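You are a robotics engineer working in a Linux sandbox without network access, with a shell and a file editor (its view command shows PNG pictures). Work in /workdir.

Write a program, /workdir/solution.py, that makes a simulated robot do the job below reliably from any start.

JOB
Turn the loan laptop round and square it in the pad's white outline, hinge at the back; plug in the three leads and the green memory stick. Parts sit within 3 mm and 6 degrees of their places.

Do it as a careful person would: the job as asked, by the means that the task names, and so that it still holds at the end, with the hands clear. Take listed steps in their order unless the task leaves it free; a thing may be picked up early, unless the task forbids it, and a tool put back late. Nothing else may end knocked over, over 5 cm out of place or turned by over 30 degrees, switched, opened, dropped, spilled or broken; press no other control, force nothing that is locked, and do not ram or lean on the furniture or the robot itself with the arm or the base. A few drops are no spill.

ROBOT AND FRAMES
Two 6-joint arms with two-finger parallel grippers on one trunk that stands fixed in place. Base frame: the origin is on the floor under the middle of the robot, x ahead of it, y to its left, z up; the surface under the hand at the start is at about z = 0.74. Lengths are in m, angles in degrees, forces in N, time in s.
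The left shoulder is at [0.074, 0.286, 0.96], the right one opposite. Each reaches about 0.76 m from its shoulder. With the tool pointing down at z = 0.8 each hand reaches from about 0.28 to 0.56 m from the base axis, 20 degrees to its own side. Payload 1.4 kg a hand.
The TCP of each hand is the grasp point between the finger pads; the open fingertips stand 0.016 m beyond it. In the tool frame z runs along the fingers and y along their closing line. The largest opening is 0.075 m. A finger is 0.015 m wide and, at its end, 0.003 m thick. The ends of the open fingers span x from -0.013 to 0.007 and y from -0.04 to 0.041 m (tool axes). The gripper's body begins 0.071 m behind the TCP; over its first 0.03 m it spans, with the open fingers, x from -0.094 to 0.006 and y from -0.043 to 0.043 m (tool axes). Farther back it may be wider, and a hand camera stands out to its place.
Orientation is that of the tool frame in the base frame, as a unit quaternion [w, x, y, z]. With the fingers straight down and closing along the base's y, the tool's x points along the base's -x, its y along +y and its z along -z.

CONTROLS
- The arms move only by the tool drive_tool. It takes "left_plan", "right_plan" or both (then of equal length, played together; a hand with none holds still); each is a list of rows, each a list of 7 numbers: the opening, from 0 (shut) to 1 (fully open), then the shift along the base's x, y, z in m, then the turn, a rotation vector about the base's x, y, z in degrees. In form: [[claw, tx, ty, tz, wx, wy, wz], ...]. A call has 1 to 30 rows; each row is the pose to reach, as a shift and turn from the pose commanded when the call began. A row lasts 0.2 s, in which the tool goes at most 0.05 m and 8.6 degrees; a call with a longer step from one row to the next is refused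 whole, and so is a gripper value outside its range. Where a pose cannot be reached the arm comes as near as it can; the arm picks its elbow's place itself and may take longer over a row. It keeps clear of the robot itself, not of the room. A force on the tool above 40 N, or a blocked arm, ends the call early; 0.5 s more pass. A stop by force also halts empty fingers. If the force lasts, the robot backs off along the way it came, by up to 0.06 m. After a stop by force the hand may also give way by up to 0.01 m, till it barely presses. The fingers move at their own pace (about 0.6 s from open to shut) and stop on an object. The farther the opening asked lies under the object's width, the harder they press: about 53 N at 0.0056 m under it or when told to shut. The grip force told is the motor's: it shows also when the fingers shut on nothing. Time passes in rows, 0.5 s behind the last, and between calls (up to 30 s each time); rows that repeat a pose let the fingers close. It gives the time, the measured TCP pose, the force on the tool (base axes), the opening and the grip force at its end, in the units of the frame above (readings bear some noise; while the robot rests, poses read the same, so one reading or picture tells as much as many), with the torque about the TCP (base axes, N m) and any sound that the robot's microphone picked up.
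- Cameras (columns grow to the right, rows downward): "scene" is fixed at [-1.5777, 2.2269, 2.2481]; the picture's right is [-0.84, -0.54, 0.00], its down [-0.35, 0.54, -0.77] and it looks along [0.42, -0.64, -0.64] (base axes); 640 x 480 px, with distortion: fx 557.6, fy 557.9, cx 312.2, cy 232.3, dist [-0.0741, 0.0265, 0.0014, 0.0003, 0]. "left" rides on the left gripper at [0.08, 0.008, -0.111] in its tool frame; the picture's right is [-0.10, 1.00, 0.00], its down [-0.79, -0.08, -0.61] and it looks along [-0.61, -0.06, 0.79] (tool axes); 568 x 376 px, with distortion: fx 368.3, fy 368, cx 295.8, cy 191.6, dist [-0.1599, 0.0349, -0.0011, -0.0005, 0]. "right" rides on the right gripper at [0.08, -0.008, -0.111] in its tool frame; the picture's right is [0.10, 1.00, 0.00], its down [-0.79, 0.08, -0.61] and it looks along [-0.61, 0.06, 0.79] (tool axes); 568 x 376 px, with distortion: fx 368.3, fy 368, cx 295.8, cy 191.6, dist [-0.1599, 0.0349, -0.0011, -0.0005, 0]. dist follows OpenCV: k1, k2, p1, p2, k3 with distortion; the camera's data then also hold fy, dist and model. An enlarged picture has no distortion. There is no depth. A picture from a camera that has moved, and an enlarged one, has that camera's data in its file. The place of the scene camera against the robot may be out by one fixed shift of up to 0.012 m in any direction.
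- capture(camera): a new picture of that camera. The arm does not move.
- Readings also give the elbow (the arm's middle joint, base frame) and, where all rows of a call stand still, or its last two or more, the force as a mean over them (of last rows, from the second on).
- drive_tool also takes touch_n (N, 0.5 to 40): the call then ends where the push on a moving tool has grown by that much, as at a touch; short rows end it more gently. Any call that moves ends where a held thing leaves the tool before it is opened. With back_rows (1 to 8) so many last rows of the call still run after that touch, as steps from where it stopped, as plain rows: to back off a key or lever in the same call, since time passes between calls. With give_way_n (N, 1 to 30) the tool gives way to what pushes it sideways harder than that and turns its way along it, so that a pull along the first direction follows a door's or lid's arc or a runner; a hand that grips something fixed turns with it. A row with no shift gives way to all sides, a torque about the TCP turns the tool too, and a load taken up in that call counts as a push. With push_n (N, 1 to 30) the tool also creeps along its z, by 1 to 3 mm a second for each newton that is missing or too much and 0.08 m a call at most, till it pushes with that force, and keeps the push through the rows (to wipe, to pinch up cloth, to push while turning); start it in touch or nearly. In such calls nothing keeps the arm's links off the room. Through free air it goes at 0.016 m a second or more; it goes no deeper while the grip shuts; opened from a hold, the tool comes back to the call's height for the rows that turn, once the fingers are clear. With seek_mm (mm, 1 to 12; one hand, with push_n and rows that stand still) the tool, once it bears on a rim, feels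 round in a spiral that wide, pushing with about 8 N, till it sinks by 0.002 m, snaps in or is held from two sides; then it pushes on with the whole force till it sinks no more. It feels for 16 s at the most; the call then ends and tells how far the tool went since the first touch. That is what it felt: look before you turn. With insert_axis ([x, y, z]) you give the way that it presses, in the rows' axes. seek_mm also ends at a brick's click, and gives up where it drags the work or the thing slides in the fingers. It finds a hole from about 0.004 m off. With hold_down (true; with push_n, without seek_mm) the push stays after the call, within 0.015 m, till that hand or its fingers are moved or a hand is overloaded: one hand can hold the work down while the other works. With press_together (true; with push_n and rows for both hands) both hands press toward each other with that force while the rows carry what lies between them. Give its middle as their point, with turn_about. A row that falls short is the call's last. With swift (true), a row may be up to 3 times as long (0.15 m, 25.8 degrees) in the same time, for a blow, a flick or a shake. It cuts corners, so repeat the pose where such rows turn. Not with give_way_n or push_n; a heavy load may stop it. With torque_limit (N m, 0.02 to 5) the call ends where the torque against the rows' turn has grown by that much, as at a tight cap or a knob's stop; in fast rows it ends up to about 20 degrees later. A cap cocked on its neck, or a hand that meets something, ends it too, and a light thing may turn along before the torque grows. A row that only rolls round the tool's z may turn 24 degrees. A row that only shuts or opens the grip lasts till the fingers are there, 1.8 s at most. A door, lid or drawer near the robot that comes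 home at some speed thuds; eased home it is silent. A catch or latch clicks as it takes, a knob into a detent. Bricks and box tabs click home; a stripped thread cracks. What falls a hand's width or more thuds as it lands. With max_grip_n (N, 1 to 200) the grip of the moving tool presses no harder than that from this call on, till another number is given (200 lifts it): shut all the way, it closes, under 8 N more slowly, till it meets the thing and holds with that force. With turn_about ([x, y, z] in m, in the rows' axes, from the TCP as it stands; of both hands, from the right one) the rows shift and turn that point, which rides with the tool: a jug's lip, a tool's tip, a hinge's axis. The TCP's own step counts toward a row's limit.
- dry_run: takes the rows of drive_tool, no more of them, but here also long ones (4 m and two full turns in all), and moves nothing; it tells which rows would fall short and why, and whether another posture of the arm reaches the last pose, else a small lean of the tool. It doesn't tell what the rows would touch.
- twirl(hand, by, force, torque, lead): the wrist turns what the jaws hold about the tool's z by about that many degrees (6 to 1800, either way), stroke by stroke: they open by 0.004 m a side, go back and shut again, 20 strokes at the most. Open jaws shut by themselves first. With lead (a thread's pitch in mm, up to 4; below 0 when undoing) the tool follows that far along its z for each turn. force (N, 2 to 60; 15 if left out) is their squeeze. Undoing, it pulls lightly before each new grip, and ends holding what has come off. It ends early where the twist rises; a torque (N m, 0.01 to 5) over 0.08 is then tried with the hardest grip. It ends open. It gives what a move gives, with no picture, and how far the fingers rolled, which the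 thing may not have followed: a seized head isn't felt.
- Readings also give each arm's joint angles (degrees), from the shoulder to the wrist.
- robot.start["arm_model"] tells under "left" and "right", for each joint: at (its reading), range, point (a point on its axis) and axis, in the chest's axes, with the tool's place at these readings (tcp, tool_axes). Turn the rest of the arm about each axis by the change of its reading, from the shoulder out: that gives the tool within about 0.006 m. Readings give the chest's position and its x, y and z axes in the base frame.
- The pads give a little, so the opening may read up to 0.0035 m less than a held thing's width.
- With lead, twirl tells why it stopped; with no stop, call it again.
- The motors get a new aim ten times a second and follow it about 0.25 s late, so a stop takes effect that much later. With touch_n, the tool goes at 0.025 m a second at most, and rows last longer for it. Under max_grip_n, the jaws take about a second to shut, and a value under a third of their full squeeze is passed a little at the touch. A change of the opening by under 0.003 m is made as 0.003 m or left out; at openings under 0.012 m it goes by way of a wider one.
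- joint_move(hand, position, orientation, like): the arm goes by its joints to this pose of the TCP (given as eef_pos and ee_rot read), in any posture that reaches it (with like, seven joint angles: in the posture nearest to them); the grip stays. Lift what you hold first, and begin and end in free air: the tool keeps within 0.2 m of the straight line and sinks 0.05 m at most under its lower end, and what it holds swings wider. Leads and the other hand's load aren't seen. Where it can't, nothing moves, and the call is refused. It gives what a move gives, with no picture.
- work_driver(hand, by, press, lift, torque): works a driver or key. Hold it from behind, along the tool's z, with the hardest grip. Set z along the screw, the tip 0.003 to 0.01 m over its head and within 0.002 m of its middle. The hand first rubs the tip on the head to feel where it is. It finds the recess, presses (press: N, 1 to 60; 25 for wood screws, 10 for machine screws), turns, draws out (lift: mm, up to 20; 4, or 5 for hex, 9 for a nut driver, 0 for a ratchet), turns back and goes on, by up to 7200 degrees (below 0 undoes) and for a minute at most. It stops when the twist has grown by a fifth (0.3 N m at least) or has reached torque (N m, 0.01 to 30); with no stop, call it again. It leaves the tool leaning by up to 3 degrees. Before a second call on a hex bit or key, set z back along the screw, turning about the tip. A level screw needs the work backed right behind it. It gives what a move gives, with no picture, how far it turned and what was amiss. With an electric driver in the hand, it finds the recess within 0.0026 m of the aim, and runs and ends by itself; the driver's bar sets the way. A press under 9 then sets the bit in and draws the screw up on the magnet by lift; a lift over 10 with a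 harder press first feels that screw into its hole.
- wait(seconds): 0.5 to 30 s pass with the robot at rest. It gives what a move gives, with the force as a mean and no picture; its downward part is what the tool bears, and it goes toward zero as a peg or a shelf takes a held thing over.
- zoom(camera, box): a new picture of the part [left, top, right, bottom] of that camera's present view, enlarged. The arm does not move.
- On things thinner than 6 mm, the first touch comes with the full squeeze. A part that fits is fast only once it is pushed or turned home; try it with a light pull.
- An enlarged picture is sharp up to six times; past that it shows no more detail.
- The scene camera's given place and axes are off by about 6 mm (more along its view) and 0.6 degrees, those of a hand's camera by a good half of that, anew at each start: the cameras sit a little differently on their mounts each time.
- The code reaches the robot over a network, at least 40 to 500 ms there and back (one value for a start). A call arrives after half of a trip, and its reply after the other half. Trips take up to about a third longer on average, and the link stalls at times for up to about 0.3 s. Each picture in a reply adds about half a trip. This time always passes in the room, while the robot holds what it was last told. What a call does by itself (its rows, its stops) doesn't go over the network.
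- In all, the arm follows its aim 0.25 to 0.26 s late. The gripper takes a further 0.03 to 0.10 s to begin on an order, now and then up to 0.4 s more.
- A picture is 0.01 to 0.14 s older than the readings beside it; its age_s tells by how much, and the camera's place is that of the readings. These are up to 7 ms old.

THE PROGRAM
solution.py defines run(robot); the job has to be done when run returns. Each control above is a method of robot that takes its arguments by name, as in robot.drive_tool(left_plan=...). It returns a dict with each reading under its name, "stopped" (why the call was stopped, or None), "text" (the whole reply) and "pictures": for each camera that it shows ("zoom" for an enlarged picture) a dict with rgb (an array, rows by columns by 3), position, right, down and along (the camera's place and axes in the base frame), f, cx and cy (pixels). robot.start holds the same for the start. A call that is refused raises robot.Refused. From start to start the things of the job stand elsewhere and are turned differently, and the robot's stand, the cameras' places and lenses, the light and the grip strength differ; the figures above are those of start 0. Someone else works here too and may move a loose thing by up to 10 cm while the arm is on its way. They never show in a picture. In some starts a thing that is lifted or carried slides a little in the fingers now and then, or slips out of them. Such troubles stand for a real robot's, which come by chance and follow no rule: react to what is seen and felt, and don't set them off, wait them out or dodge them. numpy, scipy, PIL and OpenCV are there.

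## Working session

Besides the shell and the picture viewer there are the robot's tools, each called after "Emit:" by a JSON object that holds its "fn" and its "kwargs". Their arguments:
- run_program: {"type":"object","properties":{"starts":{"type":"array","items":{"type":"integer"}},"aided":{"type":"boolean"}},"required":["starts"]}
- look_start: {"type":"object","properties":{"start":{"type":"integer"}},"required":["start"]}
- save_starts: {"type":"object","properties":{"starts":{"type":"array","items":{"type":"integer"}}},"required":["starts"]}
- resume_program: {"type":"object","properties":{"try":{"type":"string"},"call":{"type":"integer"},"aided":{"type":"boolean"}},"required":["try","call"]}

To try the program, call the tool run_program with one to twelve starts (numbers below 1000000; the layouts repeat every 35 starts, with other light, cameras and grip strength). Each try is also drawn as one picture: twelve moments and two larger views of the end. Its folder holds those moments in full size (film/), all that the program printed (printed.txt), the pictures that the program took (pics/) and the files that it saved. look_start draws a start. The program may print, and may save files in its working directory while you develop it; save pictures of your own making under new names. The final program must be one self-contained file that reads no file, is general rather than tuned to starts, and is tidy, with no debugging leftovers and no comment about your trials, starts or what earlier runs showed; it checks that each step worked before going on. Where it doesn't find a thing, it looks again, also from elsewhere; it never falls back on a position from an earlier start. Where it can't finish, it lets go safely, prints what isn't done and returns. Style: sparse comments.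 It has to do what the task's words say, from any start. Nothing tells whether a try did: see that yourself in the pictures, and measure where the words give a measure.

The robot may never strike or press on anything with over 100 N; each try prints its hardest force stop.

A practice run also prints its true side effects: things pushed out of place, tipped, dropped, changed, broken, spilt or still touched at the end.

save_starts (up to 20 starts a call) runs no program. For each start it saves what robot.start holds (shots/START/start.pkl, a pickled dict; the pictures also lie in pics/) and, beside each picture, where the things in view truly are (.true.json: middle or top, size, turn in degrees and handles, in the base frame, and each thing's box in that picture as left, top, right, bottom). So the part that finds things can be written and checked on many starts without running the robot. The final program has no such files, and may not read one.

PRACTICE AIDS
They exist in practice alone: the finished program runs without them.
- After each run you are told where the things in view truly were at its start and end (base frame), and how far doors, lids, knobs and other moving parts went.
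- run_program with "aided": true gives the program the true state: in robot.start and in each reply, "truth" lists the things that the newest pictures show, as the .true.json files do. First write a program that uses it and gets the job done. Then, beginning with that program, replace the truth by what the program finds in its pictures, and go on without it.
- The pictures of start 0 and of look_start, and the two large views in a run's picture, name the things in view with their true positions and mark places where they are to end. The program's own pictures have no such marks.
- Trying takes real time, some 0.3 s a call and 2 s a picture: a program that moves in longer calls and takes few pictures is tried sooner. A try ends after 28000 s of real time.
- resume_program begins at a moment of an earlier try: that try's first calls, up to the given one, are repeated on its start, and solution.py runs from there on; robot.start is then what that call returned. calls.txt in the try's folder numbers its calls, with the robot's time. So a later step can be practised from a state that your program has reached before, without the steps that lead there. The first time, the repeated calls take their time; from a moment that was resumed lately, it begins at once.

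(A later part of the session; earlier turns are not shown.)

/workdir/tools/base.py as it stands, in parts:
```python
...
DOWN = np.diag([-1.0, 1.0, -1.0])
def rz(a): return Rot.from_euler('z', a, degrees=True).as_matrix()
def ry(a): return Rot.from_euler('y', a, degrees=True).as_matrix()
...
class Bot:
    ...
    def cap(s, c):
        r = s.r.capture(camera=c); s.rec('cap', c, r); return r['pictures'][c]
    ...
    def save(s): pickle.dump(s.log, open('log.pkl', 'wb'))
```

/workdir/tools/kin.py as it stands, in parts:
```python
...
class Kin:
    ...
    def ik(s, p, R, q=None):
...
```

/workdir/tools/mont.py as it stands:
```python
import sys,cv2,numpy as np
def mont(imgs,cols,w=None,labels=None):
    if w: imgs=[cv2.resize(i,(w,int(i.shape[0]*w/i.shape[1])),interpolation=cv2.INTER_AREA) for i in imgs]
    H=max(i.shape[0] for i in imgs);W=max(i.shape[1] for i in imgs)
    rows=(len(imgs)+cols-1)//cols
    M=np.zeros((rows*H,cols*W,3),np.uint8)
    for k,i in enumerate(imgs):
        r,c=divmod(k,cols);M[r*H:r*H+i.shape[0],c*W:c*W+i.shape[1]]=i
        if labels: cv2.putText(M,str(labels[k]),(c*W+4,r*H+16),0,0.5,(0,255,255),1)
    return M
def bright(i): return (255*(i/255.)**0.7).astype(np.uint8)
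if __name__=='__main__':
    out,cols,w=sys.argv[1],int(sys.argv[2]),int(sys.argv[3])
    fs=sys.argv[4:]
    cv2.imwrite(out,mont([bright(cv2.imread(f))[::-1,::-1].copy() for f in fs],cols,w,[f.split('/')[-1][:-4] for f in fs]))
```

View /workdir/view/m.png

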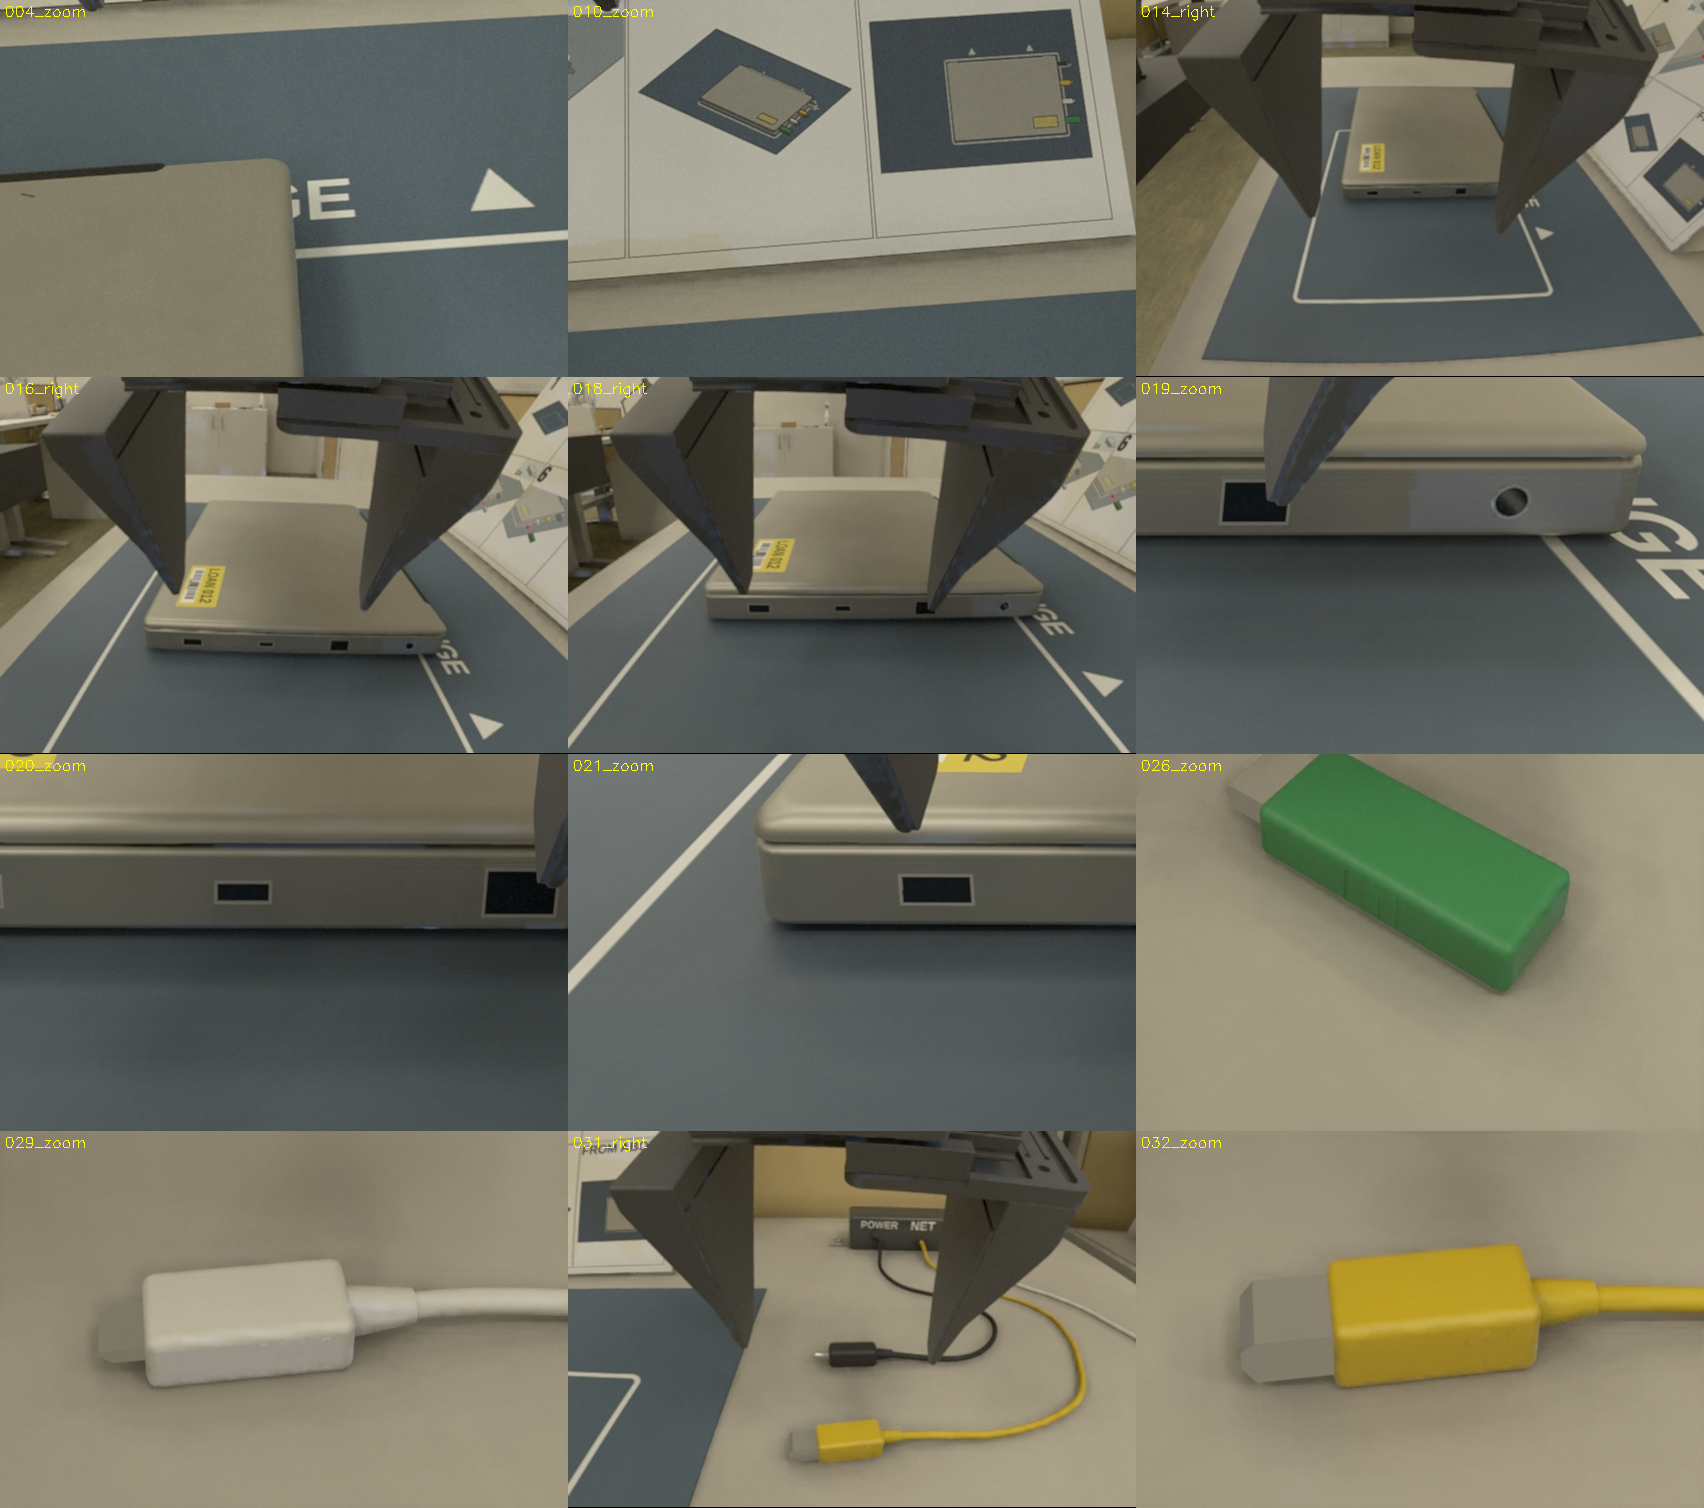

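```bash
cd /workdir; cat > tools/cam.py <<'E'
import numpy as np, cv2
from scipy.spatial.transform import Rotation as Rot
class Cam:
    def __init__(s, pic):
        s.rgb = pic['rgb']; s.f = np.array([pic['f'], pic.get('fy', pic['f'])]); s.c = np.array([pic['cx'], pic['cy']])
        s.dist = np.array(pic.get('dist', np.zeros(5)), float)
        s.p = np.array(pic['position'], float)
        s.R = Rot.from_matrix(np.column_stack([pic['right'], pic['down'], pic['along']])).as_matrix()
    def proj(s, P, p=None, R=None):
        p = s.p if p is None else p; R = s.R if R is None else R
        Q = (np.asarray(P)-p)@R
        z = np.maximum(Q[..., 2], 1e-3)
        x, y = Q[..., 0]/z, Q[..., 1]/z
        k1, k2, p1, p2, k3 = s.dist; r2 = np.minimum(x*x+y*y, 2.0)
        k = 1+r2*(k1+r2*(k2+r2*k3))
        return np.stack([x*k+2*p1*x*y+p2*(r2+2*x*x), y*k+p1*(r2+2*y*y)+2*p2*x*y], -1)*s.f+s.c
    def ray(s, uv):
        uv = np.asarray(uv, float); d = (uv-s.c)/s.f; x, y = d[..., 0].copy(), d[..., 1].copy()
        k1, k2, p1, p2, k3 = s.dist
        for _ in range(12):
            r2 = x*x+y*y; k = 1+r2*(k1+r2*(k2+r2*k3))
            x, y = (d[..., 0]-2*p1*x*y-p2*(r2+2*x*x))/k, (d[..., 1]-p1*(r2+2*y*y)-2*p2*x*y)/k
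        return np.stack([x, y, np.ones_like(x)], -1)@s.R.T
    def onplane(s, uv, z):
        r = s.ray(uv); return s.p+r*((z-s.p[2])/r[..., 2])[..., None]
E
cat > tools/e3.py <<'E'
def run(robot):
    b = Bot(robot)
    K={h:Kin(robot.start['arm_model'][h],np.array(robot.start['chest position'])) for h in('left','right')}
    def go(h,p,R,**kw):
        q,e,m=K[h].ik(np.array(p),R)
        if e>1e-3 or m<1: print('unreach',h,p,round(e,3),round(m)); return False
        b.go(h,p,R,hold=2,**kw); return True
    T={t['name']:t for t in robot.start['truth']}
    y0=T['yellow network plug']['centre'][1]+0.33; x0=T['yellow network plug']['centre'][0]-0.03
    go('right', [0.3,-0.4,0.98], DOWN, claw=0)
    b.go('left', claw=0, hold=3)
    for p,R in [([0.27,y0,1.0],DOWN),([0.27,y0+0.15,0.98],DOWN),([0.27,y0-0.1,0.97],DOWN),([x0-0.08,y0-0.1,0.88],DOWN),([x0-0.08,y0+0.15,0.88],DOWN),
                ([x0,y0+0.25,0.98],rz(-90)@ry(20)@DOWN),([x0,y0+0.1,0.98],rz(-90)@ry(25)@DOWN),([x0-0.05,y0+0.25,0.88],rz(-60)@DOWN),
                ([x0-0.05,y0+0.0,0.98],rz(-80)@ry(35)@DOWN),([x0,y0,0.95],ry(-10)@DOWN),([x0-0.05,y0,0.96],rz(80)@ry(35)@DOWN),([x0-0.05,y0-0.1,0.95],rz(80)@ry(15)@DOWN)]:
        if go('left',p,R): b.cap('left')
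    go('left',[0.25,0.5,0.95],DOWN)
    for p,R in [([0.3,y0-0.25,0.95],rz(45)@DOWN),([x0-0.05,y0-0.3,0.98],rz(90)@DOWN),([x0-0.05,y0-0.2,0.95],rz(90)@DOWN),([x0,y0-0.25,0.9],rz(90)@ry(-15)@DOWN),
                ([x0,y0-0.25,0.82],rz(90)@ry(-15)@DOWN),([x0-0.07,y0-0.22,0.81],rz(90)@ry(-30)@DOWN),([x0+0.07,y0-0.22,0.81],rz(90)@ry(-30)@DOWN),([x0-0.05,y0-0.3,0.85],rz(70)@DOWN),([x0-0.1,y0-0.3,0.95],DOWN)]:
        if go('right',p,R): b.cap('right')
    b.save()
E
cat tools/base.py tools/kin.py tools/e3.py > solution.py
cat > /tmp/t.py <<'E'
import sys;sys.path.insert(0,'tools')
from cam import *; import pickle,json
log=pickle.load(open('runs/005_start32/log.pkl','rb'))
caps=[l for l in log if l['what']=='cap']
c=Cam(caps[3]['res']['pictures']['right'])
def un(x,y): return [567-(x-1136),375-y]
for n,p in dict(o1=(1296,302),o2=(1553,293),o3=(1337,130),p1=(1202,358),p2=(1702,336),p3=(1265,88),p4=(1565,86),l1=(1342,198)).items(): print(n,c.onplane(un(*p),0.741).round(3))
for s in range(35):
    for cc in('left','right'):
      T={t['name']:t for t in json.load(open(f'shots/{s}/pics/000_{cc}.true.json'))['things']}
      e=[np.array(T[k]['corners'])[np.argmax(np.array(T[k]['corners'])[:,0])][:2].tolist() for k in ('white screen lead','yellow network lead','black power lead') if k in T]
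      if len(e)==3: print(s,e,end='; ');break
E
python3 /tmp/t.py
```

```text
o1 [0.356 0.037 0.741]
o2 [0.589 0.069 0.741]
o3 [0.313 0.395 0.741]
p1 [ 0.298 -0.028  0.741]
p2 [0.72  0.021 0.741]
p3 [0.101 0.598 0.741]
p4 [0.818 0.764 0.741]
l1 [0.363 0.199 0.741]
0 [[0.761, -0.283], [0.761, -0.235], [0.761, -0.187]]; 1 [[0.711, -0.233], [0.711, -0.185], [0.711, -0.137]]; 2 [[0.711, -0.233], [0.711, -0.185], [0.711, -0.137]]; 3 [[0.761, -0.383], [0.761, -0.335], [0.761, -0.287]]; 4 [[0.711, -0.283], [0.711, -0.235], [0.711, -0.187]]; 5 [[0.711, -0.233], [0.711, -0.185], [0.711, -0.137]]; 6 [[0.711, -0.183], [0.711, -0.135], [0.711, -0.087]]; 9 [[0.711, -0.233], [0.711, -0.185], [0.711, -0.137]]; 10 [[0.711, -0.383], [0.711, -0.335], [0.711, -0.287]]; 14 [[0.711, -0.233], [0.711, -0.185], [0.711, -0.137]]; 16 [[0.711, -0.333], [0.711, -0.285], [0.711, -0.237]]; 17 [[0.761, -0.233], [0.761, -0.185], [0.761, -0.137]]; 18 [[0.711, -0.283], [0.711, -0.235], [0.711, -0.187]]; 20 [[0.761, -0.283], [0.761, -0.235], [0.761, -0.187]]; 22 [[0.711, -0.283], [0.711, -0.235], [0.711, -0.187]]; 23 [[0.711, -0.333], [0.711, -0.285], [0.711, -0.237]]; 25 [[0.861, -0.283], [0.861, -0.235], [0.861, -0.187]]; 26 [[0.661, -0.283], [0.661, -0.235], [0.661, -0.187]]; 29 [[0.811, -0.283], [0.811, -0.235], [0.811, -0.187]]; 30 [[0.711, -0.233], [0.711, -0.185], [0.711, -0.137]]; 31 [[0.711, -0.283], [0.711, -0.235], [0.711, -0.187]]; 
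```

Emit:
{"fn": "run_program", "kwargs": {"starts": [32,18,1,7,27,22], "aided": true}}

```text
start 32: the program ran to its end; ended at 41 s after 33 calls; force stops 0; side effects: none; picture: runs/006_start32/film.png
truly, at the start (base frame, m): loan laptop middle [0.49, 0.337, 0.751], turned -89.0 degrees; black power plug middle [0.605, -0.101, 0.746], turned 3.0 degrees; yellow network plug middle [0.536, -0.095, 0.746], turned 8.0 degrees; white screen plug middle [0.449, -0.125, 0.745], turned 7.0 degrees; green memory stick middle [0.361, -0.129, 0.745], turned -33.0 degrees; loan laptop lid middle [0.489, 0.337, 0.764], turned to -0.0 degrees (shut 0.0, open 110.0); white screen lead middle [0.596, -0.269, 0.743]; yellow network lead middle [0.647, -0.213, 0.743]
truly, at the end (base frame, m): loan laptop middle [0.49, 0.337, 0.751], turned -89.0 degrees; black power plug middle [0.605, -0.101, 0.746], turned 3.0 degrees; yellow network plug middle [0.536, -0.095, 0.746], turned 8.0 degrees; white screen plug middle [0.449, -0.125, 0.745], turned 7.0 degrees; green memory stick middle [0.361, -0.129, 0.745], turned -33.0 degrees; white screen lead middle [0.596, -0.269, 0.743]; yellow network lead middle [0.647, -0.213, 0.743]; loan laptop lid middle [0.489, 0.337, 0.764], turned to -0.0 degrees (shut 0.0, open 110.0); black power lead middle [0.687, -0.165, 0.743]
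truly, parts that move: loan laptop lid turns from 0 (shut) to 110 (open) degrees: -0 at the start, -0 to -0 on the way, -0 at the end
unreach left [0.506, 0.335, 0.98] 0.0 -2
unreach left [0.456, 0.23500000000000001, 0.98] 0.0 -24
unreach right [0.456, -0.06499999999999997, 0.98] 0.018 -20
unreach right [0.456, 0.035, 0.95] 0.047 -18
unreach right [0.506, -0.014999999999999986, 0.9] 0.015 5
unreach right [0.5760000000000001, 0.015000000000000013, 0.81] 0.026 30

start 18: the program ran to its end; ended at 64 s after 43 calls; force stops 0; side effects: none; picture: runs/006_start18/film.png
truly, at the start (base frame, m): loan laptop middle [0.415, 0.28, 0.751], turned -95.0 degrees; black power plug middle [0.493, -0.189, 0.746], turned -2.0 degrees; yellow network plug middle [0.422, -0.13, 0.746], turned 0.0 degrees; white screen plug middle [0.349, -0.139, 0.745], turned 7.0 degrees; white screen lead middle [0.495, -0.3, 0.743]; yellow network lead middle [0.537, -0.251, 0.743]; loan laptop lid middle [0.414, 0.281, 0.764], turned to -0.0 degrees (shut 0.0, open 110.0); black power lead middle [0.586, -0.23, 0.743]
truly, at the end (base frame, m): loan laptop middle [0.415, 0.28, 0.751], turned -95.0 degrees; black power plug middle [0.493, -0.189, 0.746], turned -2.0 degrees; yellow network plug middle [0.422, -0.13, 0.746], turned 0.0 degrees; white screen plug middle [0.349, -0.139, 0.745], turned 7.0 degrees; loan laptop lid middle [0.414, 0.281, 0.764], turned to -0.0 degrees (shut 0.0, open 110.0); white screen lead middle [0.495, -0.3, 0.743]; yellow network lead middle [0.537, -0.251, 0.743]; black power lead middle [0.586, -0.23, 0.743]
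truly, parts that move: loan laptop lid turns from 0 (shut) to 110 (open) degrees: -0 at the start, -0 to -0 on the way, -0 at the end
unreach left [0.342, 0.2, 0.98] 0.0 -10

start 1: the program ran to its end; ended at 52 s after 43 calls; force stops 0; side effects: none; picture: runs/006_start1/film.png
truly, at the start (base frame, m): loan laptop middle [0.41, 0.129, 0.751], turned 6.0 degrees; black power plug middle [0.472, -0.124, 0.746], turned 1.0 degrees; yellow network plug middle [0.382, -0.086, 0.746], turned -7.0 degrees; white screen plug middle [0.347, -0.09, 0.745], turned 1.0 degrees; green memory stick middle [0.269, -0.126, 0.745], turned -12.0 degrees; loan laptop lid middle [0.41, 0.128, 0.764], turned to -0.0 degrees (shut 0.0, open 110.0); white screen lead middle [0.493, -0.25, 0.743]; yellow network lead middle [0.522, -0.189, 0.743]; black power lead middle [0.577, -0.169, 0.743]
truly, at the end (base frame, m): loan laptop middle [0.41, 0.129, 0.751], turned 6.0 degrees; black power plug middle [0.472, -0.124, 0.746], turned 1.0 degrees; yellow network plug middle [0.382, -0.086, 0.746], turned -7.0 degrees; white screen plug middle [0.347, -0.09, 0.745], turned 1.0 degrees; green memory stick middle [0.269, -0.126, 0.745], turned -12.0 degrees; loan laptop lid middle [0.41, 0.128, 0.764], turned to -0.0 degrees (shut 0.0, open 110.0); yellow network lead middle [0.522, -0.189, 0.743]; white screen lead middle [0.493, -0.25, 0.743]; black power lead middle [0.577, -0.169, 0.743]
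truly, parts that move: loan laptop lid turns from 0 (shut) to 110 (open) degrees: -0 at the start, -0 to -0 on the way, -0 at the end
unreach left [0.302, 0.24400000000000002, 0.98] 0.0 -3

start 7: the program ran to its end; ended at 50 s after 33 calls; force stops 0; side effects: none; picture: runs/006_start7/film.png
truly, at the start (base frame, m): loan laptop middle [0.482, 0.454, 0.751], turned 124.0 degrees; black power plug middle [0.624, -0.051, 0.746], turned 4.0 degrees; yellow network plug middle [0.479, -0.036, 0.746], turned -8.0 degrees; white screen plug middle [0.427, -0.076, 0.745], turned -6.0 degrees; green memory stick middle [0.385, -0.127, 0.745], turned 20.0 degrees; loan laptop lid middle [0.483, 0.455, 0.764], turned to -0.0 degrees (shut 0.0, open 110.0); white screen lead middle [0.586, -0.213, 0.743]
truly, at the end (base frame, m): loan laptop middle [0.482, 0.454, 0.751], turned 124.0 degrees; black power plug middle [0.624, -0.051, 0.746], turned 4.0 degrees; yellow network plug middle [0.479, -0.036, 0.746], turned -8.0 degrees; white screen plug middle [0.427, -0.076, 0.745], turned -6.0 degrees; green memory stick middle [0.385, -0.127, 0.745], turned 20.0 degrees; loan laptop lid middle [0.483, 0.455, 0.764], turned to -0.0 degrees (shut 0.0, open 110.0); yellow network lead middle [0.624, -0.141, 0.743]; white screen lead middle [0.586, -0.213, 0.743]; black power lead middle [0.694, -0.117, 0.743]
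truly, parts that move: loan laptop lid turns from 0 (shut) to 110 (open) degrees: -0 at the start, -0 to -0 on the way, -0 at the end
unreach left [0.39899999999999997, 0.29400000000000004, 0.98] 0.0 -3
unreach right [0.3, 0.04400000000000004, 0.95] 0.0 -1
unreach right [0.39899999999999997, -0.00599999999999995, 0.98] 0.012 -22
unreach right [0.39899999999999997, 0.09400000000000003, 0.95] 0.057 -6
unreach right [0.44899999999999995, 0.04400000000000004, 0.9] 0.002 1
unreach right [0.5189999999999999, 0.07400000000000004, 0.81] 0.01 22

start 27: the program ran to its end; ended at 69 s after 41 calls; force stops 0; side effects: none; picture: runs/006_start27/film.png
truly, at the start (base frame, m): loan laptop middle [0.492, 0.151, 0.751], turned 90.0 degrees; black power plug middle [0.617, -0.129, 0.746], turned -2.0 degrees; yellow network plug middle [0.483, -0.189, 0.746], turned -4.0 degrees; white screen plug middle [0.448, -0.15, 0.745], turned 1.0 degrees; green memory stick middle [0.411, -0.148, 0.745], turned 4.0 degrees; loan laptop lid middle [0.493, 0.151, 0.764], turned to -0.0 degrees (shut 0.0, open 110.0); white screen lead middle [0.594, -0.305, 0.743]; yellow network lead middle [0.628, -0.268, 0.743]
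truly, at the end (base frame, m): loan laptop middle [0.492, 0.151, 0.751], turned 90.0 degrees; black power plug middle [0.617, -0.129, 0.746], turned -2.0 degrees; yellow network plug middle [0.483, -0.189, 0.746], turned -4.0 degrees; white screen plug middle [0.448, -0.15, 0.745], turned 1.0 degrees; green memory stick middle [0.411, -0.148, 0.745], turned 4.0 degrees; white screen lead middle [0.594, -0.305, 0.743]; yellow network lead middle [0.628, -0.268, 0.743]; loan laptop lid middle [0.493, 0.151, 0.764], turned to -0.0 degrees (shut 0.0, open 110.0); black power lead middle [0.687, -0.206, 0.743]
truly, parts that move: loan laptop lid turns from 0 (shut) to 110 (open) degrees: -0 at the start, -0 to -0 on the way, -0 at the end
unreach left [0.45299999999999996, 0.24100000000000002, 0.98] 0.0 -4
unreach left [0.40299999999999997, 0.14100000000000001, 0.98] 0.002 -38

start 22: the program ran to its end; ended at 51 s after 43 calls; force stops 0; side effects: none; picture: runs/006_start22/film.png
truly, at the start (base frame, m): loan laptop middle [0.408, 0.212, 0.751], turned -166.0 degrees; black power plug middle [0.456, -0.172, 0.746], turned 2.0 degrees; yellow network plug middle [0.388, -0.192, 0.746], turned -7.0 degrees; white screen plug middle [0.345, -0.129, 0.745], turned 8.0 degrees; green memory stick middle [0.301, -0.22, 0.745], turned -28.0 degrees; white screen lead middle [0.494, -0.293, 0.743]; loan laptop lid middle [0.408, 0.213, 0.764], turned to -0.0 degrees (shut 0.0, open 110.0); yellow network lead middle [0.529, -0.27, 0.743]; black power lead middle [0.572, -0.214, 0.743]
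truly, at the end (base frame, m): loan laptop middle [0.408, 0.212, 0.751], turned -166.0 degrees; yellow network plug middle [0.388, -0.192, 0.746], turned -7.0 degrees; white screen plug middle [0.345, -0.129, 0.745], turned 8.0 degrees; green memory stick middle [0.301, -0.22, 0.745], turned -28.0 degrees; white screen lead middle [0.494, -0.293, 0.743]; yellow network lead middle [0.529, -0.27, 0.743]; loan laptop lid middle [0.408, 0.213, 0.764], turned to -0.0 degrees (shut 0.0, open 110.0); black power lead middle [0.572, -0.214, 0.743]
truly, parts that move: loan laptop lid turns from 0 (shut) to 110 (open) degrees: -0 at the start, -0 to -0 on the way, -0 at the end
unreach left [0.308, 0.138, 0.98] 0.0 -16
```

```bash
cd /workdir; python3 tools/mont.py view/m.png 4 426 $(ls runs/006_start22/pics/*.png | tail -n +4 | sed -n '1p;4p;6p;7p;10,13p;15,18p')
```

```text
(no output)
```

View /workdir/view/m.png

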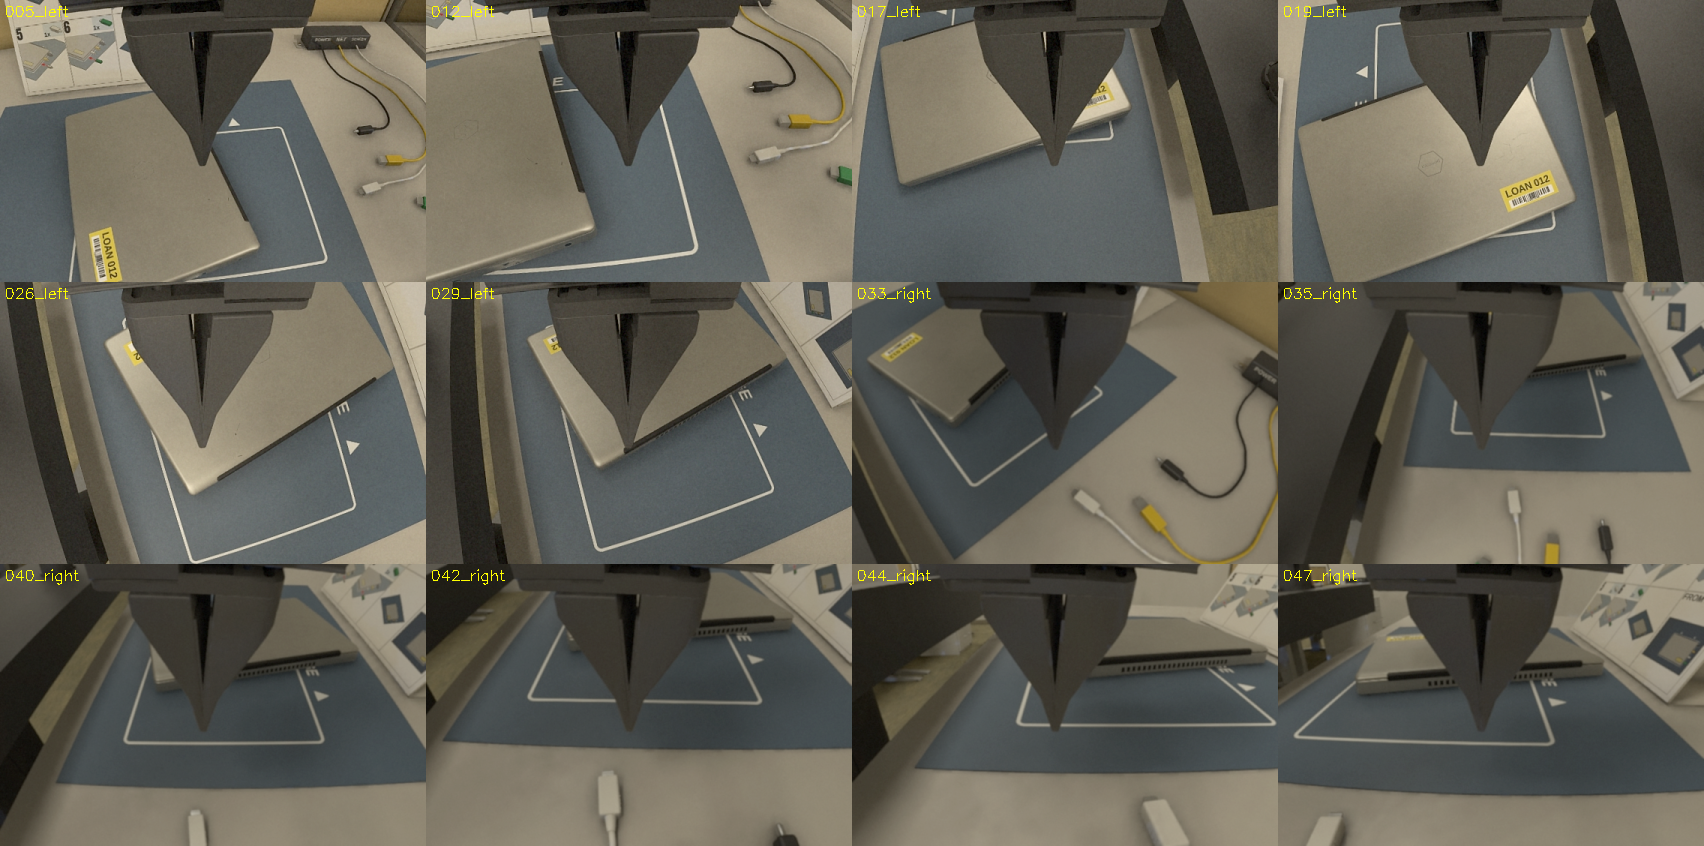

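```bash
cd /workdir; cat > /tmp/t.py <<'E'
import sys;sys.path.insert(0,'tools')
from cam import *; from mont import *; import pickle,json,glob
out=[]
for h in('left','right'):
    ims=np.array([pickle.load(open(f'shots/{s}/start.pkl','rb'))['pictures'][h]['rgb'] for s in range(35)]).astype(float)
    ims/=np.percentile(ims,80,axis=(1,2,3))[:,None,None,None]
    out.append(np.clip(ims.mean(0)*200,0,255).astype(np.uint8)[:,:,::-1].copy())
    ims=[]
    for f in glob.glob('runs/006*/log.pkl'):
        ims+=[l['res']['pictures'][h]['rgb'] for l in pickle.load(open(f,'rb')) if l['what']=='cap' and l['hand']==h]
    ims=np.array(ims,float);ims/=np.percentile(ims,80,axis=(1,2,3))[:,None,None,None]
    out.append(np.clip(ims.mean(0)*200,0,255).astype(np.uint8)[:,:,::-1].copy())
for o in out:
    for x in range(0,568,50):
        for y in range(0,376,50): cv2.circle(o,(x,y),2 if x%100 or y%100 else 3,(0,255,0) if x%100 or y%100 else (0,0,255),-1)
cv2.imwrite('view/m.png',mont(out,2))
for s in range(0,35,3):
  for h in('left','right'):
    a=pickle.load(open(f'shots/{s}/start.pkl','rb'))['pictures'][h]['rgb'].astype(np.float32)
    a=cv2.GaussianBlur(a,(0,0),1.5)[:140].reshape(-1,3)+1
    l=np.log(a[:,2]/a[:,0]); hi=l>np.percentile(l,99)-0.25; lo=l<np.percentile(l,5)+0.15
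    print(s,h,np.median(a[hi],0).round(),np.median(l[hi]).round(2),np.median(a[lo],0).round(),np.median(l[lo]).round(2),end=' | ')
  print()
E
python3 /tmp/t.py
```

```text
0 left [51. 59. 62.] 0.2 [112. 103.  85.] -0.27 | 0 right [40. 46. 47.] 0.16 [123. 113.  91.] -0.3 | 
3 left [48. 58. 60.] 0.23 [104. 100.  80.] -0.24 | 3 right [41. 49. 50.] 0.2 [128. 122.  98.] -0.27 | 
6 left [53. 62. 63.] 0.17 [94. 88. 67.] -0.32 | 6 right [54. 61. 64.] 0.18 [131. 118.  96.] -0.3 | 
9 left [64. 74. 77.] 0.19 [124. 117.  93.] -0.29 | 9 right [54. 63. 65.] 0.18 [132. 122.  98.] -0.29 | 
12 left [50. 57. 58.] 0.15 [80. 71. 46.] -0.55 | 12 right [42. 49. 50.] 0.18 [78. 69. 45.] -0.54 | 
15 left [58. 65. 72.] 0.23 [111. 102.  89.] -0.23 | 15 right [40. 46. 45.] 0.13 [123. 113.  88.] -0.33 | 
18 left [50. 60. 62.] 0.21 [104. 100.  77.] -0.28 | 18 right [55. 65. 66.] 0.19 [137. 131. 105.] -0.26 | 
21 left [56. 62. 63.] 0.12 [95. 84. 64.] -0.39 | 21 right [35. 55. 75.] 0.8 [49. 44. 27.] -0.63 | 
24 left [52. 64. 66.] 0.23 [84. 84. 66.] -0.24 | 24 right [38. 60. 79.] 0.74 [47. 41. 24.] -0.73 | 
27 left [78. 86. 87.] 0.12 [158. 143. 114.] -0.33 | 27 right [50. 57. 56.] 0.11 [128. 117.  91.] -0.34 | 
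30 left [58. 70. 72.] 0.22 [111. 109.  87.] -0.25 | 30 right [42. 49. 48.] 0.14 [115. 106.  82.] -0.34 | 
33 left [74. 83. 83.] 0.09 [105.  96.  74.] -0.36 | 33 right [ 45.  74. 100.] 0.82 [54. 50. 31.] -0.61 | 
```

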